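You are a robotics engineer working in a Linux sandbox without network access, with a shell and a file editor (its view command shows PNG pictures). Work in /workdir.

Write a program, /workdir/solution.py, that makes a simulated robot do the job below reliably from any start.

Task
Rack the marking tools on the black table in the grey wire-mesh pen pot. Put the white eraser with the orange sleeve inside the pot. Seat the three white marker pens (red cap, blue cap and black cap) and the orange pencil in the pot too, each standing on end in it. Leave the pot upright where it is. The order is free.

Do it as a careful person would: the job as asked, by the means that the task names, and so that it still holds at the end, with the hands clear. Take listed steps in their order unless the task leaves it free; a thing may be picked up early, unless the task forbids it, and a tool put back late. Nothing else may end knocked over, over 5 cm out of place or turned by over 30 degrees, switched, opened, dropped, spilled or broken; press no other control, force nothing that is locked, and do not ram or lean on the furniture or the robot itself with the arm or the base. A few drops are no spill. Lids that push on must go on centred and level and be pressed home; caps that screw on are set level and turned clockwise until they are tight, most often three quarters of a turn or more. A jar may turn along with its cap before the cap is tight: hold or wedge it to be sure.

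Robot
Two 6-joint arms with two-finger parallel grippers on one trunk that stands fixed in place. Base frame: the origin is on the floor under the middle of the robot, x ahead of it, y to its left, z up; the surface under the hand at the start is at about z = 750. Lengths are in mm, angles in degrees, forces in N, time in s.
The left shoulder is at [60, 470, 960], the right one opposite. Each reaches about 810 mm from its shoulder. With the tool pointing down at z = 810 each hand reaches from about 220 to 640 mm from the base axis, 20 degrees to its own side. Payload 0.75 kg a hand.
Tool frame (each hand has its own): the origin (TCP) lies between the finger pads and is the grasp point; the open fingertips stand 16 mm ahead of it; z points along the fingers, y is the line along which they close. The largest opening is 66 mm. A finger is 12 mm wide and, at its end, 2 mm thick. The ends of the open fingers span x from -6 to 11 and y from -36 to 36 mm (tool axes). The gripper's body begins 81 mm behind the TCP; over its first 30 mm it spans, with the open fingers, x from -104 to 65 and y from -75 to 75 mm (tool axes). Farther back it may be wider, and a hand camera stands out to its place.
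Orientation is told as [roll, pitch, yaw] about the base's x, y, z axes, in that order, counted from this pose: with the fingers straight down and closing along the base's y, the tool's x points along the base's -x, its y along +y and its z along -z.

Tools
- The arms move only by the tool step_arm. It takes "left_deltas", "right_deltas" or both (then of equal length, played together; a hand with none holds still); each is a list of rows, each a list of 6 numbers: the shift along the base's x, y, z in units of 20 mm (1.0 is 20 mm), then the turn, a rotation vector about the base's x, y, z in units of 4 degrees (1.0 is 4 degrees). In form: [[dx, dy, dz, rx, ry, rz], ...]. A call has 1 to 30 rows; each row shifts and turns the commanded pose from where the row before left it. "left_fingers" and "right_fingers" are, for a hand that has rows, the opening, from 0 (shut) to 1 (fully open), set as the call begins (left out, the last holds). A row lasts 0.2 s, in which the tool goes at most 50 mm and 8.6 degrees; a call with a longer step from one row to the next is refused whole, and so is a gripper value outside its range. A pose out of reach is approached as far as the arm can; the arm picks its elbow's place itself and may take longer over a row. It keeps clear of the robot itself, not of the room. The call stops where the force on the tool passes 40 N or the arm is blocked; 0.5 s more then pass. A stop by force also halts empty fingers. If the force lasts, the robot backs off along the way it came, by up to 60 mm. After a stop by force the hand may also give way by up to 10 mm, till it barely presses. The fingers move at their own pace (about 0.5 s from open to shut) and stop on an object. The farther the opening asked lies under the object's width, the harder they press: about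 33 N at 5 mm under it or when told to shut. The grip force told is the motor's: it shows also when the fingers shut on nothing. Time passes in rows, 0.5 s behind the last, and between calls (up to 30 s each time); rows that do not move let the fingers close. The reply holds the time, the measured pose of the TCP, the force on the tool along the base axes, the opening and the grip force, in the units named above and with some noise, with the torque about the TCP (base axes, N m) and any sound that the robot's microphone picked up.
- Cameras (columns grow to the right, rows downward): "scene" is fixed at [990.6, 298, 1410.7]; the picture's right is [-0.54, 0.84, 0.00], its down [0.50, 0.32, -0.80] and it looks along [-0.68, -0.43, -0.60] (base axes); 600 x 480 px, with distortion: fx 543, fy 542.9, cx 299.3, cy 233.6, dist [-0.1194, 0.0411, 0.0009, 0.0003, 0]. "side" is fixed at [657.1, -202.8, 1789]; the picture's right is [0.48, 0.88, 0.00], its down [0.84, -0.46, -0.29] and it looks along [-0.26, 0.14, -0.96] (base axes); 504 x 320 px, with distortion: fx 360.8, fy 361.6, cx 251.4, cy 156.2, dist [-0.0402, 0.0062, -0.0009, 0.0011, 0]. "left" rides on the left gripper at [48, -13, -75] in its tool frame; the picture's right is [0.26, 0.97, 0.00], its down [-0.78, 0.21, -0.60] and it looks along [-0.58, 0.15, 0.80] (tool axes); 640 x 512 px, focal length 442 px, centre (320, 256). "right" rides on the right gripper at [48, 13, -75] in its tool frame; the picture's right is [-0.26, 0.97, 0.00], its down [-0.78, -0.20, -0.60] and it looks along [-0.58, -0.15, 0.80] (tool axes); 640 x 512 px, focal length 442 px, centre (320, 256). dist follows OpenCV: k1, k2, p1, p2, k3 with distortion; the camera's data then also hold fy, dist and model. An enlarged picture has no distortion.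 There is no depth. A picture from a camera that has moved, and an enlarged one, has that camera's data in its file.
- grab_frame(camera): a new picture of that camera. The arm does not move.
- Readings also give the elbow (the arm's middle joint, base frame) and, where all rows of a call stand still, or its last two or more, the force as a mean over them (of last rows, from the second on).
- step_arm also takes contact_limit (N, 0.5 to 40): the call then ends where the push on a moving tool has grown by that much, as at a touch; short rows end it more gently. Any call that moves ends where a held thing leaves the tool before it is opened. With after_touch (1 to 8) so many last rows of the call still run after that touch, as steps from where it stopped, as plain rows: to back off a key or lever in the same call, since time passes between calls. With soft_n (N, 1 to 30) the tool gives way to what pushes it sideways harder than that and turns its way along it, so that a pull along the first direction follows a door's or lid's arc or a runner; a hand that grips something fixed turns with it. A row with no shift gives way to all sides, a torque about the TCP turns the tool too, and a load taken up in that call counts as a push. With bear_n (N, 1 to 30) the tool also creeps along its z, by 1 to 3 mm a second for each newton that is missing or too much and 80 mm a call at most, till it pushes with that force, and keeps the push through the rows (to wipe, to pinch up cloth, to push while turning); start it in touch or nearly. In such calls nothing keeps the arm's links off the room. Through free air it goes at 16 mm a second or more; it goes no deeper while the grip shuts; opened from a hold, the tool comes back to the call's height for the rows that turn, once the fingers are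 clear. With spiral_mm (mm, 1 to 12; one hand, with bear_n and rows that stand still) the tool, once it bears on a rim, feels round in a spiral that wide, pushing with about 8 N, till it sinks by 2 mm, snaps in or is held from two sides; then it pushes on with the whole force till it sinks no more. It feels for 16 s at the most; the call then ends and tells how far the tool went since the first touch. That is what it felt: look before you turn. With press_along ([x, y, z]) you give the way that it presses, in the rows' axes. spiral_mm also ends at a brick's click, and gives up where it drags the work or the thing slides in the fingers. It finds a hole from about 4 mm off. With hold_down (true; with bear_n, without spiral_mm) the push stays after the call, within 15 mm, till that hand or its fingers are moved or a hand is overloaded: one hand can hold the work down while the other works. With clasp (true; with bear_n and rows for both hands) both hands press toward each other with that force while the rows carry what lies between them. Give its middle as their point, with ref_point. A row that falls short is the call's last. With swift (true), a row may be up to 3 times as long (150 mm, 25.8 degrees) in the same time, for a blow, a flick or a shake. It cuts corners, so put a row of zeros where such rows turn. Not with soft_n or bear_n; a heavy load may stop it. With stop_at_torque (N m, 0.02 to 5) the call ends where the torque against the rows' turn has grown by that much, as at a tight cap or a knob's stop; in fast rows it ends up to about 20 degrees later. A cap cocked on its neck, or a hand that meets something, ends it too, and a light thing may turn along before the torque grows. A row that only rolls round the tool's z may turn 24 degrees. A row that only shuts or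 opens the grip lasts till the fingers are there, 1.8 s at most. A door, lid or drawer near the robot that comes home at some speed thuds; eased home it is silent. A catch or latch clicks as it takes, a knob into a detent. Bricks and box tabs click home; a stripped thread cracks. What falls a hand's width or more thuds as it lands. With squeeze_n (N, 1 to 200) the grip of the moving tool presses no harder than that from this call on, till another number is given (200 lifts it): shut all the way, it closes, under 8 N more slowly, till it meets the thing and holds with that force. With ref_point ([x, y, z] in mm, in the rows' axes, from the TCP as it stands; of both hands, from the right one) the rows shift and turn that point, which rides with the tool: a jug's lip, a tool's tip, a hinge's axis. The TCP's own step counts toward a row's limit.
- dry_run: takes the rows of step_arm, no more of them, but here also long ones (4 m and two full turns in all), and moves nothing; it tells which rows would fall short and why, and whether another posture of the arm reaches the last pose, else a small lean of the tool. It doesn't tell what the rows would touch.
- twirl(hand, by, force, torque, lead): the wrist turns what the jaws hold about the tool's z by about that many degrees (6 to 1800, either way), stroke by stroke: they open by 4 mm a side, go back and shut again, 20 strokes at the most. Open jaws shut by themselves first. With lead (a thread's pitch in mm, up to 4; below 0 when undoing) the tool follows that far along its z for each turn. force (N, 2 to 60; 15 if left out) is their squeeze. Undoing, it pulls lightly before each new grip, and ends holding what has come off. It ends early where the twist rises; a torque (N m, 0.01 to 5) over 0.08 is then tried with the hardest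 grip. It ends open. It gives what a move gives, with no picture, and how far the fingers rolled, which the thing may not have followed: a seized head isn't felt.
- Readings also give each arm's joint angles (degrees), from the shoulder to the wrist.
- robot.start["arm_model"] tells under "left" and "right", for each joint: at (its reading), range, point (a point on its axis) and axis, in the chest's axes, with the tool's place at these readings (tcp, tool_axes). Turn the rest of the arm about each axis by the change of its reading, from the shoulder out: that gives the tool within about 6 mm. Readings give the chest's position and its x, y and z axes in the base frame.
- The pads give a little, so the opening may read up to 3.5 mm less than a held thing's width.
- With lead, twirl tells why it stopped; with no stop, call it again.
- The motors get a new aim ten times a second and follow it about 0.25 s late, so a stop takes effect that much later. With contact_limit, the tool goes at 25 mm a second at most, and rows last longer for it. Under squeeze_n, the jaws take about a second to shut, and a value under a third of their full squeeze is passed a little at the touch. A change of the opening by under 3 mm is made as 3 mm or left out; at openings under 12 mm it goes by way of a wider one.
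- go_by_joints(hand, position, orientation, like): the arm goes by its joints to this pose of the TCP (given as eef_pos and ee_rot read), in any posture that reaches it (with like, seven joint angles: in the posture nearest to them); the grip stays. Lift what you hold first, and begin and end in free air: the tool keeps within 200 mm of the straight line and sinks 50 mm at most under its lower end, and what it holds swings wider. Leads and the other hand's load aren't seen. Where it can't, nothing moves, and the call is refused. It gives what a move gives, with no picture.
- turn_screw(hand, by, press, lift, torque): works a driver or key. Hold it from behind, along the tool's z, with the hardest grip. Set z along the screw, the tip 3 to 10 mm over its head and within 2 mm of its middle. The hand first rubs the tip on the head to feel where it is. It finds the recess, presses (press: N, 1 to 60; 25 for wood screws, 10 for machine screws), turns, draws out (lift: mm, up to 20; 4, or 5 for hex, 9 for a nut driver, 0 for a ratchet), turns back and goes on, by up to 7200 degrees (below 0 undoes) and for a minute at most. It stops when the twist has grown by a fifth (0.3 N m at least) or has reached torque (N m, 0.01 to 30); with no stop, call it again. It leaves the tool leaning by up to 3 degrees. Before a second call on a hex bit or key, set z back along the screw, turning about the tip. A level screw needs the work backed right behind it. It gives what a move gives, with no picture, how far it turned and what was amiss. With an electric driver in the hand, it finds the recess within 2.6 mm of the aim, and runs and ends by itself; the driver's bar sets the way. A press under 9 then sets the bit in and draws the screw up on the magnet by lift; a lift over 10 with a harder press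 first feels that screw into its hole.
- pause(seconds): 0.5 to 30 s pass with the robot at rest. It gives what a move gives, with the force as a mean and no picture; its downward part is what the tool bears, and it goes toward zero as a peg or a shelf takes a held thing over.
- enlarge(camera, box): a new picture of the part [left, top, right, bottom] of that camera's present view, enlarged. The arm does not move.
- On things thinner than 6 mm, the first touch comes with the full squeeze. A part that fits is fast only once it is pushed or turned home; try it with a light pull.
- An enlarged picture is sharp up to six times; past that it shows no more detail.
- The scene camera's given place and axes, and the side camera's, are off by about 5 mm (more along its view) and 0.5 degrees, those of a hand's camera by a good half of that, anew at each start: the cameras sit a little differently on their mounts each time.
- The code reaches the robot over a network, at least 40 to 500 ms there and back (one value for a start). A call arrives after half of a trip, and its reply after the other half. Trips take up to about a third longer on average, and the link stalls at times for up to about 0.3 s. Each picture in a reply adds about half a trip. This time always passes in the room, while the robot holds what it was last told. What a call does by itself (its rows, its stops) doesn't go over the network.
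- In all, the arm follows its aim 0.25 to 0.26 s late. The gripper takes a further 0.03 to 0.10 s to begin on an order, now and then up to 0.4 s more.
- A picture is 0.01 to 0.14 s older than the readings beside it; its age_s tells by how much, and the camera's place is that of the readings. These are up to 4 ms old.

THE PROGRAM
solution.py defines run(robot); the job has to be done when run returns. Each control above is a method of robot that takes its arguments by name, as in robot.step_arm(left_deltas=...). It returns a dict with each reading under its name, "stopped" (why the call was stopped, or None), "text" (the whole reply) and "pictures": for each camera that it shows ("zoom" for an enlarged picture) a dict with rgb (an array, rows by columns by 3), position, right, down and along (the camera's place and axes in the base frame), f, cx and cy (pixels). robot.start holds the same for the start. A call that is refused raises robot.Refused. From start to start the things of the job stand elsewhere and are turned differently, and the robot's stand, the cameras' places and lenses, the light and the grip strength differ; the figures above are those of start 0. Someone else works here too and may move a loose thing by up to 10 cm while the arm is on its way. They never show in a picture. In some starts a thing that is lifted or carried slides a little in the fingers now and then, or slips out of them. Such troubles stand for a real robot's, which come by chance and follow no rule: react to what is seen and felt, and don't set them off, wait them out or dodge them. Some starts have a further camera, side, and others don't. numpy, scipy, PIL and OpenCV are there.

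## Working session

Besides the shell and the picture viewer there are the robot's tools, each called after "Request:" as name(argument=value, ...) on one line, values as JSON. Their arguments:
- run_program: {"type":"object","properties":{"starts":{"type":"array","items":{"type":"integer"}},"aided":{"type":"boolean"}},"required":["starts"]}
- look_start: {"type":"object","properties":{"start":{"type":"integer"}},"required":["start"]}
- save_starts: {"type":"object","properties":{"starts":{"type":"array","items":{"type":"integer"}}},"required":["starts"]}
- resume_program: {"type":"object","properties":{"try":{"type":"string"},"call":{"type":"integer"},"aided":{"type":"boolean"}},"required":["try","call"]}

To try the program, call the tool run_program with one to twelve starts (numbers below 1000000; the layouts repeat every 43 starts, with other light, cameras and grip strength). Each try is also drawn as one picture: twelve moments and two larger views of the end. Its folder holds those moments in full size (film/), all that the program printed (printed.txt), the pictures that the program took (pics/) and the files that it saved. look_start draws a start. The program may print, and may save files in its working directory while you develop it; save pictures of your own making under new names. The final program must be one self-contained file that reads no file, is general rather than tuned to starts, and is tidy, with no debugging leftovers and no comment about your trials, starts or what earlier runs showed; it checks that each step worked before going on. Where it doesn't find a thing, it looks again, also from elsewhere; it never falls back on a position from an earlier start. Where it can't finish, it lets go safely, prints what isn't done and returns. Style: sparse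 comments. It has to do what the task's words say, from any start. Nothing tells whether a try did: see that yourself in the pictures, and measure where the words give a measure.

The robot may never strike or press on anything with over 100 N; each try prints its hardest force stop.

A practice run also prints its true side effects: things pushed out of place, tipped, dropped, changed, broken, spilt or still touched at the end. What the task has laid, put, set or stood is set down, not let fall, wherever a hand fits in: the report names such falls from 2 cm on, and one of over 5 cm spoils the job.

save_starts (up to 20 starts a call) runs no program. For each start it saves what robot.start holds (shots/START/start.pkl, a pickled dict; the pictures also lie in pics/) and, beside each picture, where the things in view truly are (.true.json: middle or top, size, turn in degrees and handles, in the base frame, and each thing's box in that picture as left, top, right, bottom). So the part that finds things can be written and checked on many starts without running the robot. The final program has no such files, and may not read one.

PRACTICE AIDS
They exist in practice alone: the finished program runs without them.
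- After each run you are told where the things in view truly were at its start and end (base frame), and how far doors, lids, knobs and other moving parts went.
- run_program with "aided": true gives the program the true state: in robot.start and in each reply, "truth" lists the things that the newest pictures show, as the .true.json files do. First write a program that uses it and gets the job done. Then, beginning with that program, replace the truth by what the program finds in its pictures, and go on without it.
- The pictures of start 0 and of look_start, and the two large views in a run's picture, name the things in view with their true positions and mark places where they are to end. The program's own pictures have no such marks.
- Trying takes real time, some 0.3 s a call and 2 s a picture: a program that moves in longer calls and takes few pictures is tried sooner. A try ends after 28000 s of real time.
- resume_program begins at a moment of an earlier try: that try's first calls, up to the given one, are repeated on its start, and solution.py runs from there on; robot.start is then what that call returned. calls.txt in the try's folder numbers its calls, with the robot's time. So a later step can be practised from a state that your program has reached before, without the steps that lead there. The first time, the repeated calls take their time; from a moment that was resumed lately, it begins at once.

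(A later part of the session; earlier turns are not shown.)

```bash
cd /workdir/dev; cat c_model.py d_search.py
```

```text
# ---------------------------------------------------------------- shapes
# An outline is a table of rows: point, tangent, outward direction, layer, weight, ridge width.

def outline_rows(points, tangent, outward, layer, weight=1.0, ridge=0.0):
    rows = np.empty((len(points), 12))
    rows[:, :3], rows[:, 3:6], rows[:, 6:9] = points, tangent, outward
    rows[:, 9:] = layer, weight, ridge
    return rows


class Rod:
    """Round about its x axis. Sides are (from, to, radii, layer), rings (place, radius, way, layer, is an end)."""

    def __init__(self, length, radius, sides, rings):
        self.length, self.radius, self.sides, self.rings = length, radius, sides, rings
        self.rest = radius
        self.width = 2 * radius

    def outline(self, eye):
        x = vec(1, 0, 0)
        away = max(math.hypot(eye[1], eye[2]), self.radius + 1)
        front = unit(vec(0, eye[1], eye[2]))
        side = np.cross(x, front)
        out = []
        for s0, s1, r0, r1, layer in self.sides:
            t = np.linspace(0, 1, max(2, int((s1 - s0) / 4)))[:, None]
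            s, r = s0 + (s1 - s0) * t, r0 + (r1 - r0) * t
            for sign in (-1, 1):
                n = sign * side * np.sqrt(1 - (r / away) ** 2) + front * r / away
                tangent = x + n * (r1 - r0) / (s1 - s0)
                out.append(outline_rows(s * x + r * n, tangent, n, layer, 0.4 if layer == DARK else 1))
        for s, r, way, layer, end in self.rings:
            faces_eye = end and (eye[0] - s) * way > 0
            limit = 0.75 * math.acos(r / away * (-1 if faces_eye else 1))
            a = np.linspace(-limit, limit, 7 if r > 5 else 3)[:, None]
            n = (-front if faces_eye else front) * np.cos(a) + side * np.sin(a)
            out.append(outline_rows(s * x + r * n, np.cross(x, n), way * x, layer, 0.4 if layer == DARK else 1))
        return np.vstack(out)


def marker(colour):
    sides = [(-57, 16, 8.55, 8.55, WHITE), (24, 61, 8.9, 8.9, colour), (-66, -61, 8.55, 8.55, colour)]
    rings = [(-59.5, 8.55, -1, WHITE, False), (18.5, 8.55, 1, WHITE, False),
             (-67.5, 8.4, -1, colour, True), (67.3, 7.2, 1, colour, True)]
    if colour != DARK:
        rings.append((21.2, 8.9, -1, colour, False))
    return Rod(135, 9, sides, rings)


def pencil():
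    sides = [(-45, 44, 3.75, 3.75, ORANGE), (49, 57, 2.9, 1.5, GREY), (-62.5, -59.5, 3.2, 3.2, GREY)]
    rings = [(-47.5, 3.7, -1, ORANGE, False), (-64, 2.4, -1, GREY, True), (60, 0.9, 1, GREY, False)]
    return Rod(128, 3.6, sides, rings)


class Eraser:
    length, width, radius, rest = 62, 22, 11, 6

    def outline(self, eye):
        out = []
        for x0, x1, hy, hz, layer in ((-30.3, 7.3, 11.2, 6.1, ORANGE), (7.3, 30.8, 10.6, 5.6, WHITE)):
            mid, half = vec((x0 + x1) / 2, 0, 0), vec((x1 - x0) / 2, hy, hz)
            for k in range(3):
                i, j = (k + 1) % 3, (k + 2) % 3
                for si in (-1, 1):
                    for sj in (-1, 1):
                        n_i, n_j, along = np.eye(3)[i] * si, np.eye(3)[j] * sj, np.eye(3)[k]
                        edge = mid + n_i * half + n_j * half
                        seen = [(eye - edge) @ n > 0 for n in (n_i, n_j)]
                        inner = 1 if layer == ORANGE else -1
                        for m, n in enumerate((n_i, n_j)):
                            if n[0] == inner:
                                seen[m] = False
                        if seen[0] == seen[1]:
                            continue
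                        t = np.linspace(-1, 1, int(half[k] / 1.7))[:, None] * (half[k] - 2)
                        out.append(outline_rows(edge + t * along, along, n_j if seen[0] else n_i, layer))
        return np.vstack(out)


class Pot:
    radius, inner, height, floor, rest = 41, 37.5, 98, 2, 0

    def outline(self, eye):
        a = np.linspace(0, 2 * math.pi, 60, endpoint=False)
        n = np.c_[np.cos(a), np.sin(a), 0 * a]
        tangent = np.cross(UP, n)
        return np.vstack([outline_rows(39.3 * n + 97.6 * UP, tangent, n, GREY, 1, 3.0),
                          outline_rows(40.7 * n + 10.8 * UP, tangent, n, GREY, 0.7)])


SHAPES = {"pot": Pot(), "eraser": Eraser(), "pencil": pencil(),
          "red marker": marker(RED), "blue marker": marker(BLUE), "black marker": marker(DARK)}
TOOLS = [name for name in SHAPES if name != "pot"]


def lying(name, x, y, yaw):
    return Pose((x, y, TABLE + SHAPES[name].rest), rot_z(yaw))


class Trace:
    """An outline as it falls in a picture."""

    def __init__(self, view, name, pose, camera=None):
        camera = camera or view.pose
        rows = SHAPES[name].outline(pose.inv()(camera.p))
        self.view, self.name, self.points = view, name, rows[:, :3]
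        self.layer, self.weight = rows[:, 9].astype(int), rows[:, 10]
        uv, ahead, out = view.pixels(pose(np.stack([rows[:, :3], rows[:, :3] + 0.2 * rows[:, 3:6],
                                                    rows[:, :3] + 0.2 * rows[:, 6:9]])), camera)
        normal = unit((ahead - uv)[:, ::-1] * (1, -1))
        self.uv, self.normal = uv, normal * np.sign(((out - uv) * normal).sum(1) + 1e-12)[:, None]
        depth = (pose(self.points) - camera.p) @ camera.R[:, 2]
        self.ridge = rows[:, 11] * view.f[0] / np.maximum(depth, 20)
        self.weight = self.weight * (depth > 20)

    def contrast(self, uv, reach, blur):
        """How much the places uv (points x tries x 2) look like this outline."""
        stack = self.view.layers(blur)
        out = np.zeros(uv.shape[:2], np.float32)
        for layer in np.unique(self.layer):
            k = self.layer == layer
            ridge = self.ridge[k].max() > 0
            step = (self.normal[k] * (np.maximum(0.5 * self.ridge[k] + 0.8 * reach, 1.5)[:, None]
                                      if ridge else reach))[:, None]
            inner, outer = sample(stack[layer], uv[k] - step), sample(stack[layer], uv[k] + step)
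            level = sample(stack[GREY], uv[k])
            if ridge:
                out[k] = (level - 0.35 * (inner + outer) - 0.3 * np.maximum(inner, outer)) / (0.2 * level + 10)
            else:
                out[k] = (inner - outer) / (0.25 * level + (8 if layer == DARK else 14))
        return out

    def votes(self, shifts, reach, blur):
        uv = self.uv[:, None] + shifts[None]
        seen = self.view.shows(uv) * self.weight[:, None]
        return (np.tanh(self.contrast(uv, reach, blur)) * seen).sum(0), seen.sum(0)

    def match(self, reach=1.5):
        """Share of the visible outline that is confirmed, and share of the outline that is visible."""
        got, seen = self.votes(np.zeros((1, 2)), reach, 0.8)
        return got[0] / max(seen[0], 1), seen[0] / max(self.weight.sum(), 1)

    def edges(self, span):
        """Nearest fitting edges within span pixels: model points, picture places, normals, weights."""
        t = np.arange(-span, span + 0.1, 0.5)
        uv = self.uv[:, None] + t[None, :, None] * self.normal[:, None]
        raw = self.contrast(uv, 1.5, 0.8)
        seen = self.view.shows(uv)
        best = np.argmax(np.minimum(raw, 1 + 0.1 * raw) * seen * np.exp(-0.5 * (t / span) ** 2), 1)
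        rows = np.arange(len(raw))
        for _ in range(3):
            best = np.clip(best, 1, len(t) - 2)
            best = best + np.argmax(np.stack([raw[rows, best + i] for i in (-1, 0, 1)]), 0) - 1
        ok = (best > 0) & (best < len(t) - 1)
        best = np.clip(best, 1, len(t) - 2)
        a, b, c = (raw[rows, best + i] for i in (-1, 0, 1))
        offset = t[best] + 0.5 * np.clip(0.5 * (a - c) / np.minimum(a - 2 * b + c, -1e-6), -1, 1)
        weight = self.weight * np.clip(b, 0, 1) * ok * seen[rows, best] * (b > 0.15)
        k = weight > 0
        return self.points[k], (self.uv + offset[:, None] * self.normal)[k], self.normal[k], weight[k]


class Unknown:
    """A pose to be fitted; spread holds its standard deviations (mm, degrees) along the given axes."""

    def __init__(self, pose, spread, axes=None, prior=None):
        self.pose, self.prior = pose, prior or pose
        self.axes = np.eye(3) if axes is None else axes
        self.spread = np.maximum(np.r_[spread[:3], np.radians(spread[3:])], 1e-6)
        self.basis = np.kron(np.eye(2), self.axes) * self.spread

    def strain(self):
        return np.linalg.solve(self.basis, self.pose.minus(self.prior))


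def fit(sights, spans=(8, 5, 3, 2.5)):
    """Fits things and cameras to the edges. A sight is (view, carrier, camera on it, name, thing)."""
    unknowns = list({id(u): u for s in sights for u in (s[1], s[4])}.values())
    slot = {id(u): slice(6 * i, 6 * i + 6) for i, u in enumerate(unknowns)}
    n = 6 * len(unknowns)
    H = np.eye(n)
    for span in spans:
        found = [Trace(view, name, thing.pose, carrier.pose @ mount).edges(span)
                 for view, carrier, mount, name, thing in sights]
        for step in range(4):
            H = np.eye(n)
            g = np.concatenate([u.strain() for u in unknowns])
            for (view, carrier, mount, _, thing), (points, uv, normal, weight) in zip(sights, found):
                if len(points) < 4:
                    continue
                X = thing.pose(points)
                px = view.pixels(X + np.r_[np.zeros((1, 3)), 0.05 * np.eye(3)][:, None], carrier.pose @ mount)
                miss = ((px - uv) * normal).sum(2)
                slope = (miss[1:] - miss[0]).T / 0.05
                J = np.zeros((len(X), n))
                for u, sign in ((thing, 1), (carrier, -1)):
                    J[:, slot[id(u)]] += sign * np.c_[slope, np.cross(X - u.pose.p, slope)] @ u.basis
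                soft = max(0.6, span / 2 ** (step + 1))
                w = 0.5 * weight / (1 + (miss[0] / soft) ** 2)
                H += J.T @ (J * w[:, None])
                g += J.T @ (w * miss[0])
            d = -np.linalg.solve(H, g)
            for u in unknowns:
                change = u.basis @ d[slot[id(u)]]
                u.pose = u.pose.moved(change[:3], change[3:])
    cov = np.linalg.inv(H)
    for u in unknowns:
        u.cov = u.basis @ cov[slot[id(u)], slot[id(u)]] @ u.basis.T


# Cross sections of a finger: tool z, least and greatest x, inner and outer face from the gap's side.
FINGER = np.array([(16, -3, 8, 0, 2), (-30, -20, 18.5, 4.6, 24), (-38, -23, 20.5, 5.4, 26),
                   (-42, -25, 27, 5.8, 27), (-50, -26, 31, 6.6, 27.5), (-56, -22, 29, 7.2, 27.5)])


def finger_corners(section, side, opening):
    z, x0, x1, y0, y1 = section
    return [(x, side * (opening / 2 + y), z) for x in (x0, x1) for y in (y0, y1)]


def hide_fingers(view, tool, opening):
    for side in (-1, 1):
        for a, b in zip(FINGER, FINGER[1:]):
            view.hide(tool(finger_corners(a, side, opening) + finger_corners(b, side, opening)), 5)


def grid(reach, step):
    t = np.arange(-round(reach / step), round(reach / step) + 1) * step
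    return np.stack(np.meshgrid(t, t), -1).reshape(-1, 2)


# ---------------------------------------------------------------- searching the table

AREA = (vec(130, -680), vec(830, 680))
CELL = 2.0


def plan_view(view, camera, centre, half, z):
    """The picture laid on the level z, in a box about centre."""
    x, y = (c + np.arange(-int(h / CELL), int(h / CELL) + 1) * CELL for c, h in zip(centre, half))
    points = np.stack(np.broadcast_arrays(x[None], y[:, None], z), -1)
    uv = view.pixels(points, camera)
    zoom = view.scale(np.r_[centre, z], camera) * CELL
    rgb = cv2.GaussianBlur(view.rgb, (0, 0), min(0.4 * zoom, 3)) if zoom > 1.5 else view.rgb
    seen = view.shows(uv) & ((points - camera.p) @ camera.R[:, 2] > 30)
    return sample(rgb, uv), seen, points[..., :2]


def peaks(score, count, apart):
    score, out = score.copy(), []
    for _ in range(count):
        i, j = np.unravel_index(np.argmax(score), score.shape)
        if score[i, j] > 0:
            out.append((i, j))
        score[max(i - apart, 0):i + apart + 1, max(j - apart, 0):j + apart + 1] = -9
    return out


def pot_places(view, camera, centre, half, count):
    total = 0
    for z, share in ((97.6, 1.0), (10.8, 0.6)):
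        rgb, seen, points = plan_view(view, camera, centre, half + 50, TABLE + z)
        level = np.log(rgb.mean(2) + 12)
        thin = cv2.morphologyEx(level, cv2.MORPH_TOPHAT, np.ones((7, 7), np.uint8))
        r = np.hypot(*grid(50, CELL).T).reshape(51, 51)
        ring, beside = np.exp(-((r - 39.3) / 1.8) ** 2), np.exp(-((r - 47) / 2.5) ** 2)
        kernel = (ring / ring.sum() - beside / beside.sum()).astype(np.float32)
        total = total + share * cv2.filter2D(np.minimum(thin, 0.45) * seen, -1, kernel)
    total, points = total[25:-25, 25:-25], points[25:-25, 25:-25]
    return [lying("pot", *points[k], 0) for k in peaks(total, count, 10)]


def lying_places(view, camera, names, centre, half, count):
    rgb, seen, points = plan_view(view, camera, centre, half + 70, TABLE + 7)
    stack = layers_of(rgb)
    level = stack[GREY] + 25
    maps = [np.log(stack[WHITE] + 15), np.log(level), stack[RED] / level, stack[BLUE] / level, stack[ORANGE] / level]
    maps = [np.where(seen, m, np.median(m[seen]) if seen.any() else 0).astype(np.float32) for m in maps]
    h, w = seen.shape
    best = {name: (np.full((h, w), -9, np.float32), np.zeros((h, w))) for name in names}
    for degrees in range(0, 180, 5):
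        c, s = abs(math.cos(rad(degrees))), abs(math.sin(rad(degrees)))
        size = (int(w * c + h * s), int(w * s + h * c))
        M = cv2.getRotationMatrix2D((w / 2, h / 2), degrees, 1)
        M[:, 2] += (size[0] - w) / 2, (size[1] - h) / 2
        turned = [cv2.warpAffine(m, M, size, borderMode=cv2.BORDER_REPLICATE) for m in maps]
        blurred = {}

        def box(layer, x, length, width, y=0):
            key = layer, int(length / CELL) | 1, int(width / CELL) | 1
            if key not in blurred:
                blurred[key] = cv2.blur(turned[layer], key[1:])
            return np.roll(blurred[key], (-round(y / CELL), -round(x / CELL)), (0, 1))

        def stripe(layer, x, length, width, beside, full):
            out = np.maximum(box(layer, x, length, width, beside), box(layer, x, length, width, -beside))
            return np.minimum((box(layer, x, length, width) - out) / full, 1)

        for way in (1, -1):
            barrel = np.sort([stripe(WHITE, way * x, 24, 6, 18, 0.7) for x in (-45, -20, 4)], 0)
            barrel = 0.5 * barrel[0] + 0.3 * barrel[1] + 0.2 * barrel[2]
            for name in names:
                if name == "pencil":
                    parts = [stripe(ORANGE, way * x, 28, 2, 10, 0.6) for x in (-32, 0, 32)]
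                    score = 0.5 * np.min(parts, 0) + 0.5 * np.mean(parts, 0)
                    score += 0.2 * (box(ORANGE, way * 54, 10, 2) - box(ORANGE, way * -56, 10, 2))
                elif name == "eraser":
                    sleeve = np.minimum(box(ORANGE, way * -12, 30, 16) + box(RED, way * -12, 30, 16), 1.2)
                    sleeve -= np.maximum(box(ORANGE, way * -12, 30, 6, 22), box(ORANGE, way * -12, 30, 6, -22))
                    tip = np.minimum(box(WHITE, way * 19, 16, 14) - box(WHITE, way * -12, 30, 16), 0.8)
                    score = np.minimum(sleeve, 2 * tip) + 0.3 * tip + 0.2 * stripe(GREY, way * 19, 16, 6, 20, 0.7)
                else:
                    ends = np.minimum(box(WHITE, way * 8, 14, 6) - box(WHITE, way * 30, 14, 6),
                                      box(WHITE, way * -49, 14, 6) - box(WHITE, way * -69, 14, 6))
                    score = 0.6 * barrel + 0.4 * np.minimum(ends, 1)
                    if name == "black marker":
                        tint = np.maximum(*(stripe(k, way * x, 34, 6, 18, 0.4) for k, x in ((RED, 44), (BLUE, 44))))
                        score -= 0.5 * np.maximum(tint, 0)
                    else:
                        cap = stripe(RED if name == "red marker" else BLUE, way * 44, 38, 6, 18, 0.5)
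                        score = np.minimum(0.5 * (score + cap), 2 * cap)
                score = cv2.warpAffine(score, M, (w, h), flags=cv2.WARP_INVERSE_MAP | cv2.INTER_LINEAR)
                top, yaw = best[name]
                yaw[score > top] = rad(degrees) + (way < 0) * math.pi
                np.maximum(top, score, out=top)
    out = {}
    for name, (top, yaw) in best.items():
        top, yaw, at = (a[35:-35, 35:-35] for a in (np.where(seen, top, -9), yaw, points))
        out[name] = [lying(name, *at[k], yaw[k]) for k in peaks(top, count, 12)]
    return out


def twins(name, pose):
    """The poses that are easily mistaken for this one."""
    shift = {"black marker": -41.0, "pencil": -1.5}.get(name)
    return [pose] if shift is None else [pose, pose @ Pose((shift, 0, 0), rot_z(math.pi))]


def settle_on_table(view, camera, name, pose):
    thing = Unknown(pose, (6, 6, 0, 0, 0, 0 if name == "pot" else 6))
    span = float(np.clip(4 * view.scale(pose.p, camera), 3, 12))
    fit([(view, Unknown(camera, (0,) * 6), Pose(), name, thing)], (span, span / 2 + 1, 2.5))
    return thing.pose


def search(view, camera, names, centre=None, reach=0, count=3):
    """For each name, the places on the table where it may be, as (match, pose), best first."""
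    centre, half = ((AREA[0] + AREA[1]) / 2, (AREA[1] - AREA[0]) / 2) if centre is None else (centre[:2], vec(reach, reach))
    flat = [name for name in names if name != "pot"]
    places = lying_places(view, camera, flat, centre, half, count) if flat else {}
    if "pot" in names:
        places["pot"] = pot_places(view, camera, centre, half, count)
    out = {}
    for name, poses in places.items():
        out[name] = []
        for pose in poses:
            options = [settle_on_table(view, camera, name, twin) for twin in twins(name, pose)]
            marks = [Trace(view, name, option, camera).match() for option in options]
            marks = [match * min(1, seen / 0.6) for match, seen in marks]
            out[name].append((max(marks), options[int(np.argmax(marks))]))
        out[name].sort(key=lambda entry: -entry[0])
    return out
```

```bash
cd /workdir/dev; cat dv.py mont.py kin.py probe_lib.py t10.py t11.py
```

```text
import pickle, json, glob, os, sys, time
np.set_printoptions(precision=1, suppress=True, linewidth=200)
def truth_things(tr, view=None):
    out=[]
    for t in tr:
        n={'pen pot':'pot','eraser':'eraser','orange pencil':'pencil','marker pen':'marker'}.get(t['name'])
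        if n: out.append((n,t))
    return out
def start_truth(i):
    s=pickle.load(open(f'/workdir/shots/{i}/start.pkl','rb'))
    v=View(s['pictures']['scene']); res={}
    for n,t in truth_things(json.load(open(f'/workdir/shots/{i}/pics/000_scene.true.json'))['things']):
        x,y,_=t['centre']; yaw=rad(t['yaw'])
        if n=='marker':
            P=lying('red marker',x,y,yaw); P=P.moved(P.R[:,1]*-0.0)
            c=np.median(sample(v.rgb,v.pixels(P([[a,b,0] for a in range(30,60,4) for b in (-3,0,3)]))),0)
            res.setdefault('m',[]).append((c,P))
        else: res[n]=lying(n,x,y,yaw)
    m=res.pop('m'); m.sort(key=lambda a:a[0][0]-a[0][2])
    for n,(c,P) in zip(['blue marker','black marker','red marker'],m): res[n]=P
    return s,res
def draw(view, items, gain=1.0):
    im=np.clip(view.rgb[...,::-1]*gain,0,255).astype(np.uint8).copy()
    im[view.clear<0.5]=im[view.clear<0.5]//2+np.array([40,0,0],np.uint8)
    for it in items:
        name,pose,cam=it[:3]; col=it[3] if len(it)>3 else (0,255,0)
        t=Trace(view,name,pose,cam)
        for u in t.uv:
            if np.all(np.abs(u)<3000): cv2.circle(im,(int(round(u[0]*4)),int(round(u[1]*4))),4,col,-1,cv2.LINE_AA,2)
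    return im
from mont import mont
def tool_pose(o,h): return Pose(o[h+'_eef_pos'], Rotation.from_euler('xyz',o[h+'_ee_rot'],degrees=True).as_matrix()@DOWN)
def deg6(d): return np.r_[d[:3],np.degrees(d[3:])]
import sys, glob, cv2, numpy as np, os
def mont(files, out='/tmp/a.jpg', cols=3, w=600, h=480):
    ims=[]
    for f in files:
        i=cv2.imread(f) if isinstance(f,str) else f
        i=cv2.resize(i,(w,h),interpolation=cv2.INTER_AREA)
        if isinstance(f,str): cv2.putText(i,os.path.basename(f)[:-4],(4,16),0,0.55,(0,255,255),1)
        ims.append(i)
    while len(ims)%cols: ims.append(np.zeros((h,w,3),np.uint8))
    cv2.imwrite(out,np.vstack([np.hstack(ims[j:j+cols]) for j in range(0,len(ims),cols)]),[1,90])
if __name__=='__main__':
    mont(sys.argv[3:],cols=int(sys.argv[1]),w=int(sys.argv[2]),h=int(int(sys.argv[2])*0.8))
import numpy as np, cv2, math, pickle
from scipy.spatial.transform import Rotation as Rot
DOWN = np.diag([-1.0, 1.0, -1.0])
def rx(a): c,s=math.cos(a),math.sin(a); return np.array([[1,0,0],[0,c,-s],[0,s,c]])
def ry(a): c,s=math.cos(a),math.sin(a); return np.array([[c,0,s],[0,1,0],[-s,0,c]])
def rz(a): c,s=math.cos(a),math.sin(a); return np.array([[c,-s,0],[s,c,0],[0,0,1]])
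def rpy(a): return Rot.from_euler('xyz', a, degrees=True).as_matrix() @ DOWN
def rvec(R): return Rot.from_matrix(R).as_rotvec()
def rmat(v): return Rot.from_rotvec(v).as_matrix()
L1, L2, L3, BEND = 305.9, 300.0, 199.7, math.radians(11.25)
SGN = {'left': -1, 'right': 1}
def sh(h): return np.array([60.0, -470.0*SGN[h], 960.0])
def canon(h, j):
    s = SGN[h]; return np.radians([s*j[0], j[1], j[3], s*j[4], j[5], s*j[6]])
def fk(h, q):
    A = rz(q[0]); e = sh(h) + A @ ry(q[1]+BEND)[:,2]*L1
    F = A @ ry(q[1]+q[2]); w = e + F[:,2]*L2
    R = F @ rz(q[3]) @ ry(q[4]) @ rz(q[5])
    return w + R[:,2]*L3, R
LO = np.radians([-175,-104,2,-175,-105,-175]); HI = np.radians([175,70,178,175,126,175])
def ik(h, p, R):
    w = p - R[:,2]*L3 - sh(h); d = np.linalg.norm(w)
    if d > L1+L2-1 or d < 60: return None
    a = math.atan2(w[1], w[0]); t = math.atan2(math.hypot(w[0], w[1]), w[2])
    b = math.acos((L1*L1+d*d-L2*L2)/(2*L1*d)); g = math.acos((L2*L2+d*d-L1*L1)/(2*L2*d))
    M = (rz(a) @ ry(t+g)).T @ R
    return np.array([a, t-b-BEND, b+g+BEND, math.atan2(M[1,2], M[0,2]), math.acos(np.clip(M[2,2],-1,1)), math.atan2(M[2,1], -M[2,0])])
class P:
    def __init__(s, robot):
        s.r = robot; s.last = robot.start; s.log = [('start', None, robot.start)]
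        s.cmd = {h: s.pose(h) for h in SGN}
    def pose(s, h): return np.array(s.last[h+'_eef_pos'], float), rpy(s.last[h+'_ee_rot'])
    def q(s, h): return canon(h, s.last[h+'_joint angles'])
    def call(s, name, tag=None, **k):
        o = getattr(s.r, name)(**k)
        if 'left_eef_pos' in o: s.last = o
        s.log.append((tag or name, k, o)); return o
    def rows(s, h, poses, **k):
        p, R = s.cmd[h]; rows = []
        for p2, R2 in poses:
            rows.append([float(x) for x in np.r_[(p2-p)/20, np.degrees(rvec(R2@R.T))/4]]); p, R = p2, R2
        s.cmd[h] = (p, R)
        for i in range(0, len(rows), 30):
            o = s.call('step_arm', **{h+'_deltas': rows[i:i+30]}, **k)
        pm, Rm = s.pose(h)
        print(h, 't', o['t'], 'cmd', p.round(1), 'off', (pm-p).round(1), np.degrees(rvec(Rm@R.T)).round(1), 'F', o[h+'_ft_force'], 'w', o[h+'_gripper_width'], o['stopped'], list(o['pictures']))
        return o
    def line(s, h, p2, R2=None, step=30, **k):
        p, R = s.cmd[h]; p2 = np.array(p2, float); R2 = R if R2 is None else R2
        v = rvec(R2@R.T); n = int(max(np.linalg.norm(p2-p)/step, np.degrees(np.linalg.norm(v))/7)) + 1
        return s.rows(h, [(p+(p2-p)*i/n, rmat(v*i/n)@R) for i in range(1, n+1)], **k)
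    def joint(s, h, p2, R2, **k):
        q0 = ik(h, *s.cmd[h]); q1 = ik(h, np.array(p2, float), R2)
        print('q', np.degrees(q1).round(0))
        for n in range(1, 200):
            ps = [fk(h, q0+(q1-q0)*i/n) for i in range(n+1)]
            if all(np.linalg.norm(a[0]-b[0]) < 35 and np.linalg.norm(rvec(a[1]@b[1].T)) < 0.125 for a, b in zip(ps, ps[1:])): break
        return s.rows(h, ps[1:], **k)
    def save(s): pickle.dump(s.log, open('log.pkl', 'wb'))
def tool(az, tilt):
    return rz(math.radians(az)) @ ry(-math.radians(tilt)) @ DOWN
def project(c, P):
    d = np.atleast_2d(P) - c['position']; z = d@c['along']; x = d@c['right']/z; y = d@c['down']/z
    if 'dist' in c:
        k1,k2,p1,p2,k3 = c['dist']; r = x*x+y*y; g = 1+k1*r+k2*r*r+k3*r**3
        x, y = x*g+2*p1*x*y+p2*(r+2*x*x), y*g+p1*(r+2*y*y)+2*p2*x*y
    return np.c_[x*c['f']+c['cx'], y*c.get('fy', c['f'])+c['cy']]
def zoom(b, cam, P, r, tag='zoom'):
    c = b.r.start['pictures'][cam]; u = project(c, np.array(P, float))[0]; k = r*c['f']/np.linalg.norm(np.array(P)-c['position'])
    H, W = c['rgb'].shape[:2]
    box = [int(max(0,u[0]-k)), int(max(0,u[1]-k)), int(min(W,u[0]+k)), int(min(H,u[1]+k))]
    try: return b.call('enlarge', tag=tag, camera=cam, box=box)
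    except b.r.Refused as e: print('refused', e)
for f in ('a_geom','b_view','c_model','d_search','dv'): exec(open(f+'.py').read())
cam=sys.argv[1]
for i in range(30):
    s,tr=start_truth(i); v=View(s['pictures'][cam]); t0=time.time()
    r=search(v,v.pose,list(SHAPES)); line=f'{i:2d} {time.time()-t0:.1f}s'
    for n in SHAPES:
        good=[m for m,P in r[n] if norm(P.p-tr[n].p)<22 and (n=='pot' or P.R[:,0]@tr[n].R[:,0]>.95)]
        bad=[m for m,P in r[n] if not(norm(P.p-tr[n].p)<22 and (n=='pot' or P.R[:,0]@tr[n].R[:,0]>.95))]
        g=max(good+[0]);b=max(bad+[0]); line+=f' | {n[:5]} {g:.2f} {b:.2f}'+('!' if g<b+.1 else ' ')
    print(line)
for f in ('a_geom','b_view','c_model','d_search','dv'): exec(open(f+'.py').read())
ims=[]
for i,names in ((3,['red marker']),(0,['pencil','black marker']),(6,['pencil','black marker']),(9,['eraser','black marker']),(14,['pencil']),(22,['blue marker']),(23,['eraser']),(12,['red marker'])):
    s,tr=start_truth(i); v=View(s['pictures']['scene']); r=search(v,v.pose,names)
    for n in names:
        print(i,n,[(round(float(m),2),(P.p-tr[n].p)[:2].round().tolist(),round(math.degrees(wrap(heading(P.R[:,0])-heading(tr[n].R[:,0]))))) for m,P in r[n]])
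    im=draw(v,[(n,P,None,(0,255,0) if k==0 else (255,0,255)) for k,n in enumerate(names) for m,P in r[n]]); ims.append(im)
mont(ims,cols=4,w=480,h=384)
```

View /workdir/start0/pics/000_scene.png

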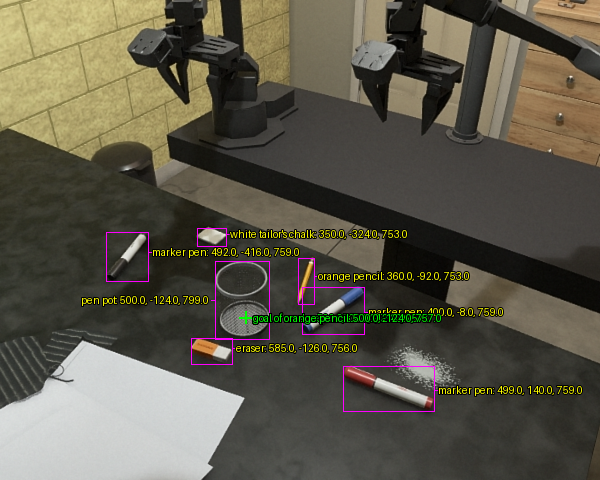

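```bash
cd /workdir/dev; cat t3.py t8.py; cat ../lay.py; cat ../shots/0/pics/000_scene.true.json | head -120
```

```text
for f in ('a_geom','b_view','c_model','dv'): exec(open(f+'.py').read())
def true_cam(v,tool,tr,verbose=True):
    mount=tool.inv()@v.pose
    best=(-1e9,)
    G=grid(60,3)
    for roll in (-5,-2.5,0,2.5,5):
        cam=v.pose.moved(0,v.pose.R[:,2]*rad(roll)); tot=0
        for n,P in tr.items():
            g,s=Trace(v,n,P,cam).votes(G,3,2); tot=tot+g
        k=np.argmax(tot)
        if tot[k]>best[0]: best=(tot[k],cam,G[k])
    _,cam,sft=best
    cam=cam.moved(0,cam.R@vec(sft[1],-sft[0],0)/v.f[0])
    car=Unknown(cam@mount.inv(),[15,15,15,6,6,6],prior=tool)
    th={n:Unknown(P,[.5,.5,0,0,0,.3]) for n,P in tr.items()}
    fit([(v,car,mount,n,u) for n,u in th.items()],(12,8,8,5,3,2.5))
    return car,mount,th
if __name__=='__main__':
  s,tr=start_truth(0)
  log=pickle.load(open('../runs/004_start0/log.pkl','rb')); ims=[]
  for tag,a,o in log:
    if 'left_eef_pos' in o: last=o
    if tag=='grab_frame':
        h=a['camera']; v=View(o['pictures'][h]); tool=tool_pose(last,h); hide_fingers(v,tool,last[h+'_gripper_width'])
        car,mount,th=true_cam(v,tool,tr)
        d=car.pose.minus(tool)
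        print(h,np.array(last[h+'_joint angles']),'err',deg6(d),'tool',np.degrees(tool.R.T@d[3:]),'sd',deg6(np.sqrt(np.diag(car.cov))))
        ims.append(draw(v,[(n,u.pose,car.pose@mount) for n,u in th.items()]+[(n,u.pose,None,(0,0,255)) for n,u in th.items()]))
  mont(ims)
for f in ('a_geom','b_view','c_model','dv'): exec(open(f+'.py').read())
import kin
res=pickle.load(open('cal.pkl','rb'))
from scipy.optimize import least_squares
def grav(h,q):
    def U(q):
        A=kin.rz(q[0]); e=A@kin.ry(q[1]+kin.BEND)[:,2]*306; w=e+A@kin.ry(q[1]+q[2])[:,2]*300; p,R=kin.fk(h,q)
        return (0.8*e[2]*.6+0.9*(e[2]*.5+w[2]*.5)+0.8*(w[2]+(R@[-10,0,90])[2]))*9.81e-3
    return np.array([-(U(q+1e-5*e)-U(q))/1e-5 for e in np.eye(6)])
for mode in ('joint','+base','+grav','+dir','+sgn'):
 print(mode)
 for st in res:
  for h in HANDS:
    A=res[st][0][h]; D=[d+(np.sign(d[0]-A[max(i-1,0)][0]),grav(h,d[0])) for i,d in enumerate(A) if d[4]>1.2]
    sg=np.r_[[3]*6,[2]*3,[.3]*3,[8*(mode!='joint')+1e-6]*3,[1*(mode in('+grav','+dir','+sgn'))+1e-6]*6,[1*(mode=='+dir')+1e-6]*6,[1*(mode=='+sgn')+1e-6]*6]
    def model(x,q,dr,g):
        x=x*sg
        F=kin.fk(h,q+np.radians(x[:6]+x[15:21]*g+x[21:27]*dr+x[27:33]*np.tanh(g/.05))); return (Pose(*F)@Pose(x[6:9],rot_of(np.radians(x[9:12])))).moved(x[12:15])
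    Ls=[np.linalg.cholesky(np.linalg.inv(d[3]+np.diag([.5,.5,.5,.002,.002,.002])**2)) for d in D]
    def r(x): return np.r_[np.concatenate([L.T@T.minus(model(x,q,dr,g)) for L,(q,tool,T,cov,sc,dr,g) in zip(Ls,D)]),x]
    x=least_squares(r,np.zeros(len(sg)),loss='soft_l1',diff_step=None).x
    E=np.array([deg6(T.minus(model(x,q,dr,g))) for q,_,T,_,_,dr,g in D])
    print(' ',st,h,'res',np.median(np.abs(E),0)*1.48,(x*sg)[sg>1e-3].round(1).tolist())
import pickle, json, glob, numpy as np, cv2
for i in range(30):
    s=pickle.load(open(f'shots/{i}/start.pkl','rb'))
    th={}
    for f in glob.glob(f'shots/{i}/pics/*.true.json'):
        for t in json.load(open(f))['things']:
            th[(t['name'],tuple(t['centre']))]=t
    print(i, 'side' in s['pictures'], s['left_eef_pos'], s['right_eef_pos'], s['chest position'], s['pictures']['scene']['position'], s['pictures']['scene']['rgb'].shape)
    print('   ', '; '.join(f"{k[0][:12]} {[int(x) for x in k[1]]} {t.get('yaw')} {[int(x) for x in t.get('size',[])]}" for k,t in sorted(th.items())))
ims=[cv2.resize(cv2.imread(f'shots/{i}/pics/000_scene.png'),(600,480)) for i in range(30)]
for j in range(0,30,6):
    cv2.imwrite(f'/tmp/m{j}.jpg',np.vstack([np.hstack(ims[j:j+3]),np.hstack(ims[j+3:j+6])]))
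{"time_s": 0.0, "things": [{"name": "eraser", "centre": [585.0, -126.0, 756.0], "size": [62.0, 22.0, 12.0], "yaw": 102.0, "tilt": 0, "foot_top_z": [750.0, 762.0], "box": [191, 338, 232, 364]}, {"name": "pen pot", "centre": [500.0, -124.0, 799.0], "size": [80.0, 80.0, 98.0], "yaw": -90.0, "tilt": 0, "foot_top_z": [750.0, 848.0], "box": [215, 261, 269, 339]}, {"name": "marker pen", "centre": [499.0, 140.0, 759.0], "size": [135.0, 20.0, 18.0], "yaw": -84.0, "tilt": 0, "foot_top_z": [750.0, 768.0], "box": [343, 366, 434, 411]}, {"name": "marker pen", "centre": [400.0, -8.0, 759.0], "size": [135.0, 20.0, 18.0], "yaw": 166.0, "tilt": 0, "foot_top_z": [750.0, 768.0], "box": [302, 287, 364, 334]}, {"name": "marker pen", "centre": [492.0, -416.0, 759.0], "size": [135.0, 20.0, 18.0], "yaw": 19.0, "tilt": 0, "foot_top_z": [750.0, 768.0], "box": [106, 232, 148, 281]}, {"name": "orange pencil", "centre": [360.0, -92.0, 753.0], "size": [128.0, 8.0, 7.0], "yaw": 20.0, "tilt": 0, "foot_top_z": [750.0, 757.0], "box": [298, 258, 314, 304]}, {"name": "white tailor's chalk", "centre": [350.0, -324.0, 753.0], "size": [50.0, 38.0, 7.0], "yaw": -90.0, "tilt": 0, "foot_top_z": [750.0, 757.0], "box": [197, 228, 226, 246]}]}
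```

```bash
cd /workdir/dev; python3 t8.py 2>&1 | tail -40; cat t9.py | head -60; cat p2.py p3.py p4.py | head -150
```

```text
joint
  22 left res [2.8 3.4 1.9 0.3 0.5 0.2] [0.3, 1.0, -1.2, 1.5, 2.8, -1.6, -1.8, 1.9, 4.1, -0.0, 0.2, -0.0]
  22 right res [1.9 1.8 1.8 0.3 0.4 0.2] [-1.7, 0.8, -1.2, 3.3, 2.6, 1.5, -0.1, 0.7, 0.3, -0.1, 0.2, 0.0]
  27 left res [3.2 1.7 1.1 0.2 0.6 0.3] [1.0, 0.2, -0.4, -1.4, 2.1, 0.6, -1.7, -1.0, -1.2, -0.2, 0.0, 0.0]
  27 right res [1.7 1.4 0.9 0.2 0.4 0.2] [1.0, 0.2, -0.1, -1.8, -1.2, -2.3, -0.1, 1.2, -4.5, -0.3, 0.0, -0.0]
+base
  22 left res [0.9 0.7 1.1 0.2 0.2 0.1] [-0.3, 0.3, 0.0, 1.5, 2.6, -2.1, -2.4, 1.2, 4.6, -0.0, 0.1, -0.0, 8.3, -0.9, 2.1]
  22 right res [1.4 1.3 1.9 0.3 0.2 0.1] [-1.3, 0.4, -0.1, 3.4, 2.0, 1.7, 0.3, 1.1, 1.2, -0.0, 0.1, 0.0, 5.4, -0.7, 4.0]
  27 left res [0.8 0.7 0.9 0.1 0.3 0.2] [0.2, -0.0, 0.3, -1.4, 1.7, -0.1, -2.0, -1.7, 0.2, -0.1, 0.0, -0.0, 8.6, 3.7, 3.0]
  27 right res [1.1 0.8 1.  0.2 0.2 0.1] [0.4, 0.3, 0.1, -1.8, -1.3, -2.8, -0.1, 0.5, -4.0, -0.1, 0.1, -0.0, -4.3, 4.0, 1.9]
+grav
  22 left res [0.6 0.6 1.1 0.2 0.2 0.1] [-0.2, 0.1, 0.4, 1.4, 2.6, -2.1, -2.5, 1.2, 5.7, -0.0, 0.1, -0.0, 8.5, -1.4, 3.0, 0.0, 0.0, -0.1, 0.4, 0.2, 0.0]
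  22 right res [0.7 1.2 1.9 0.2 0.2 0.1] [-1.3, 0.2, 0.5, 3.4, 2.0, 1.7, 0.3, 1.1, 2.4, -0.0, 0.0, 0.0, 6.1, -0.7, 4.9, 0.0, 0.0, -0.1, 0.3, 0.4, -0.0]
  27 left res [0.8 0.7 1.  0.1 0.2 0.1] [0.2, -0.2, 0.5, -1.5, 1.7, -0.1, -2.0, -1.7, 0.6, -0.1, 0.0, -0.0, 8.9, 3.5, 3.2, -0.0, 0.0, -0.0, 0.2, 0.2, -0.1]
  27 right res [1.  0.7 1.1 0.1 0.2 0.1] [0.4, 0.1, -0.7, -1.8, -1.4, -2.9, 0.0, 0.4, -2.6, -0.1, 0.0, -0.0, -4.2, 4.1, 3.4, 0.0, 0.0, 0.2, 0.4, -0.0, -0.0]
+dir
  22 left res [0.6 0.6 0.8 0.2 0.2 0.1] [-0.3, 0.1, 0.7, 1.4, 2.6, -2.1, -2.4, 1.2, 5.9, -0.0, 0.1, -0.0, 8.6, -1.0, 3.1, 0.0, 0.0, -0.2, 0.4, 0.3, 0.0, -0.0, -0.0, -0.0, -0.0, 0.0, -0.0]
  22 right res [0.9 1.1 1.7 0.2 0.1 0.1] [-1.3, 0.3, 0.4, 3.4, 2.0, 1.7, 0.3, 1.1, 2.7, -0.0, 0.0, 0.0, 5.8, -1.1, 5.4, 0.0, 0.0, -0.1, 0.3, 0.4, -0.0, -0.0, -0.0, -0.0, -0.0, -0.0, 0.0]
  27 left res [0.8 0.7 0.8 0.1 0.2 0.1] [0.2, -0.2, 0.5, -1.5, 1.7, -0.1, -1.9, -1.7, 0.6, -0.1, 0.0, -0.0, 8.9, 3.7, 3.4, -0.0, 0.0, -0.0, 0.2, 0.1, -0.1, -0.0, -0.0, -0.0, -0.0, -0.0, -0.0]
  27 right res [1.  0.6 1.  0.1 0.2 0.1] [0.4, 0.2, -0.6, -1.8, -1.4, -2.8, 0.0, 0.4, -2.7, -0.2, 0.0, -0.0, -4.2, 4.1, 3.5, 0.0, 0.0, 0.2, 0.3, 0.0, -0.0, -0.0, -0.0, -0.0, -0.0, 0.0, -0.1]
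+sgn
  22 left res [0.6 0.6 1.  0.2 0.2 0.1] [-0.2, 0.1, 0.3, 1.4, 2.6, -2.1, -2.5, 1.2, 5.7, -0.0, 0.1, -0.0, 8.5, -1.4, 3.0, -0.0, 0.0, -0.1, 0.5, 0.1, 0.0, -0.0, 0.0, 0.0, -0.0, 0.0, 0.1]
  22 right res [0.7 1.2 1.9 0.3 0.2 0.1] [-1.3, 0.2, 0.4, 3.4, 2.0, 1.7, 0.3, 1.1, 2.3, -0.0, 0.0, 0.0, 5.9, -0.6, 5.0, -0.0, 0.0, -0.1, 0.5, 0.3, -0.0, 0.0, 0.0, 0.0, -0.1, 0.0, -0.3]
  27 left res [0.7 0.7 1.  0.1 0.2 0.1] [0.2, -0.2, 0.4, -1.5, 1.7, -0.1, -2.0, -1.7, 0.6, -0.1, 0.0, -0.0, 8.9, 3.6, 3.2, -0.0, 0.0, -0.0, 0.3, 0.3, -0.0, -0.0, -0.0, 0.0, -0.0, -0.0, -0.6]
  27 right res [0.9 0.7 1.1 0.1 0.2 0.1] [0.4, 0.1, -0.5, -1.8, -1.4, -2.8, 0.0, 0.5, -2.5, -0.2, 0.0, -0.0, -4.1, 4.1, 3.4, -0.0, 0.0, 0.2, 0.2, -0.1, -0.0, -0.0, 0.0, -0.1, 0.1, 0.0, -0.2]
for f in ('a_geom','b_view','c_model','dv'): exec(open(f+'.py').read())
def ray(v,uv):
    xy=(np.array(uv,float)-v.c)/v.f
    if v.dist is not None: xy=cv2.undistortPoints(np.array([[uv]],float),np.array([[v.f[0],0,v.c[0]],[0,v.f[1],v.c[1]],[0,0,1]]),np.array(v.dist))[0,0]
    return v.pose.p, unit(v.pose.R@np.r_[xy,1])
def V(i): return View(pickle.load(open(f'../shots/{i}/start.pkl','rb'))['pictures']['scene'])
def tri(obs):
    A=np.zeros((3,3));b=np.zeros(3)
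    for i,uv in obs:
        p,d=ray(V(i),uv); M=np.eye(3)-np.outer(d,d); A+=M;b+=M@p
    return np.linalg.solve(A,b)
print('left front top corner',tri([(1,(523,159)),(2,(329,143)),(4,(301,89)),(6,(318,130)),(10,(586,157))]))
print('left front bottom',tri([(1,(520,180)),(4,(302,110)),(6,(316,152)),(10,(580,180))]))
print('right front top',tri([(0,(168,138)),(10,(50,257)),(11,(27,285)),(9,(238,72))]))
print('post foot',tri([(0,(466,132)),(1,(236,85)),(2,(58,203)),(3,(242,152)),(9,(466,122))]))
print('table corner start1', [ (lambda p,d:p+d*(750-p[2])/d[2])(*ray(V(i),uv)) for i,uv in ((1,(495,206)),(4,(292,163)),(9,(450,350)),(5,(536,290)),(3,(437,213)))])
ims=[]
for i in range(12,30): ims.append(cv2.imread(f'../shots/{i}/pics/000_scene.png'))
mont(ims,cols=6,w=320,h=256)
s=pickle.load(open('../shots/0/start.pkl','rb'))
for i in range(0,30,4):
    s=pickle.load(open(f'../shots/{i}/start.pkl','rb')); m=tool_pose(s,'left').inv()@View(s['pictures']['left']).pose; print(m.p,m.R[:,2]*100,s['pictures']['left']['f'], s['pictures']['left'].get('dist'), s['pictures']['side']['position'] if 'side' in s['pictures'] else None)
def best(h, p, fn):
    out = []
    for a in range(0, 360, 5):
        R = fn(math.radians(a)); q = ik(h, p, R)
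        if q is not None and np.all(q > LO+.15) and np.all(q < HI-.15) and q[4] > .4: out.append((R[2,2], a, R))
    return min(out)[2]
def run(robot):
    b = P(robot)
    C = robot.start['pictures']['scene']['position']
    p = np.array([450., 130, 920]); d = (p-C)/np.linalg.norm(p-C)
    e1 = np.cross(d, [0,0,1.]); e1 /= np.linalg.norm(e1); e2 = np.cross(d, e1)
    def fy(a, s=1):
        z = e1*math.cos(a)+e2*math.sin(a); return np.c_[np.cross(s*d, z), s*d, z]
    def fx(a, s=1):
        z = e1*math.cos(a)+e2*math.sin(a); return np.c_[s*d, np.cross(z, s*d), z]
    for f, s in ((fy,1),(fx,1),(fy,-1)):
        R = best('left', p, lambda a: f(a, s))
        b.joint('left', p, R, left_fingers=22/66)
        b.line('left', p)
        zoom(b, 'scene', p-R[:,2]*45, 85)
    b.save()
def run(robot):
    b = P(robot); rng = np.random.default_rng(1)
    pot = np.array([t['centre'] for t in robot.start['truth'] if t['name']=='pen pot'][0])
    park = {h: np.array([280, -500.*SGN[h], 1080]) for h in SGN}
    for h in SGN: b.joint(h, park[h], tool(0,0))
    for h in SGN:
        prev = ik(h, *b.cmd[h])
        cands = []
        while len(cands) < 22:
            look = np.r_[pot[:2]+rng.uniform(-120,60,2), 760]
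            az0 = math.degrees(math.atan2(*(look-sh(h))[[1,0]]))
            if len(cands) % 2: R = tool(az0+rng.uniform(-90,90), rng.uniform(10,45)); d = rng.uniform(250,450)
            else: R = tool(az0+rng.choice([-1,1])*rng.uniform(25,70), rng.uniform(20,50))@rz(math.pi); d = rng.uniform(220,330)
            v = R@np.array([-.4,0,.92]); p = look - v*d
            if p[2] < 920 or p[0] < 230: continue
            q = ik(h, p, R)
            if q is None or np.any(q < LO+.15) or np.any(q > HI-.1) or q[4] < .45 or q[2] < .5: continue
            cands.append((q[5], p, R))
        cands.sort(key=lambda c: c[0])
        for _, p, R in cands:
            q0 = ik(h, *b.cmd[h]); q1 = ik(h, p, R)
            if min(fk(h, q0+(q1-q0)*t)[0][2] for t in np.linspace(0,1,10)) < 900: 
                print('skip'); continue
            b.joint(h, p, R); b.log[-1] = b.log[-1] + (ik(h, *b.cmd[h]),)
            b.call('grab_frame', camera=h)
        for d in ([3,0,0],[3,0,0],[3,0,0],[3,0,0],[-3,0,0],[-3,0,0],[-3,0,0],[-3,0,0],[0,0,3],[0,0,3],[0,0,3],[0,0,3],[0,0,3],[0,0,-3],[0,0,-3],[0,0,-3],[0,0,-3],[0,0,-3],[0,0,-3],[0,0,-3],[0,3,0],[0,3,0],[0,3,0],[0,-3,0],[0,-3,0],[0,-3,0]):
            b.line(h, b.cmd[h][0]+d); b.log[-1] = b.log[-1] + (ik(h, *b.cmd[h]),)
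        b.call('grab_frame', camera=h)
        b.joint(h, park[h], tool(0,0))
    b.save()
def run(robot):
    b = P(robot); h='left'
    A = ([400,150,950], tool(-43,30)); B = ([520,50,950], tool(-43,45)); C=([520,50,1010], tool(-43,45))
    b.joint(h, *A)
    print(robot.dry_run(left_deltas=[[0,0,0,0,0,0]]))
    print(robot.dry_run(left_deltas=[[30,0,0,0,0,0]]))
    for i in range(3):
        b.line(h, *B); b.line(h, *A)
    print('trans only')
    b.line(h, *B)
    for i in range(3):
        b.line(h, *C); b.line(h, *C); b.line(h, *B)
    print('tiny turn')
    for i in range(3):
        b.line(h, C[0], tool(-43,45.5)); b.line(h, C[0], tool(-43,45)); b.line(h, *B)
    print('roll')
    for i in range(3):
        b.joint(h, B[0], tool(-10,45)@rz(math.pi)); b.joint(h, *B)
    print('slow roll')
    for i in range(2):
        q0 = ik(h, *b.cmd[h]); q1 = ik(h, np.array(B[0],float), tool(-10,45)@rz(math.pi))
        b.rows(h, [fk(h, q0+(q1-q0)*t) for t in np.linspace(0,1,61)[1:]])
        b.rows(h, [fk(h, q1+(q0-q1)*t) for t in np.linspace(0,1,61)[1:]])
```

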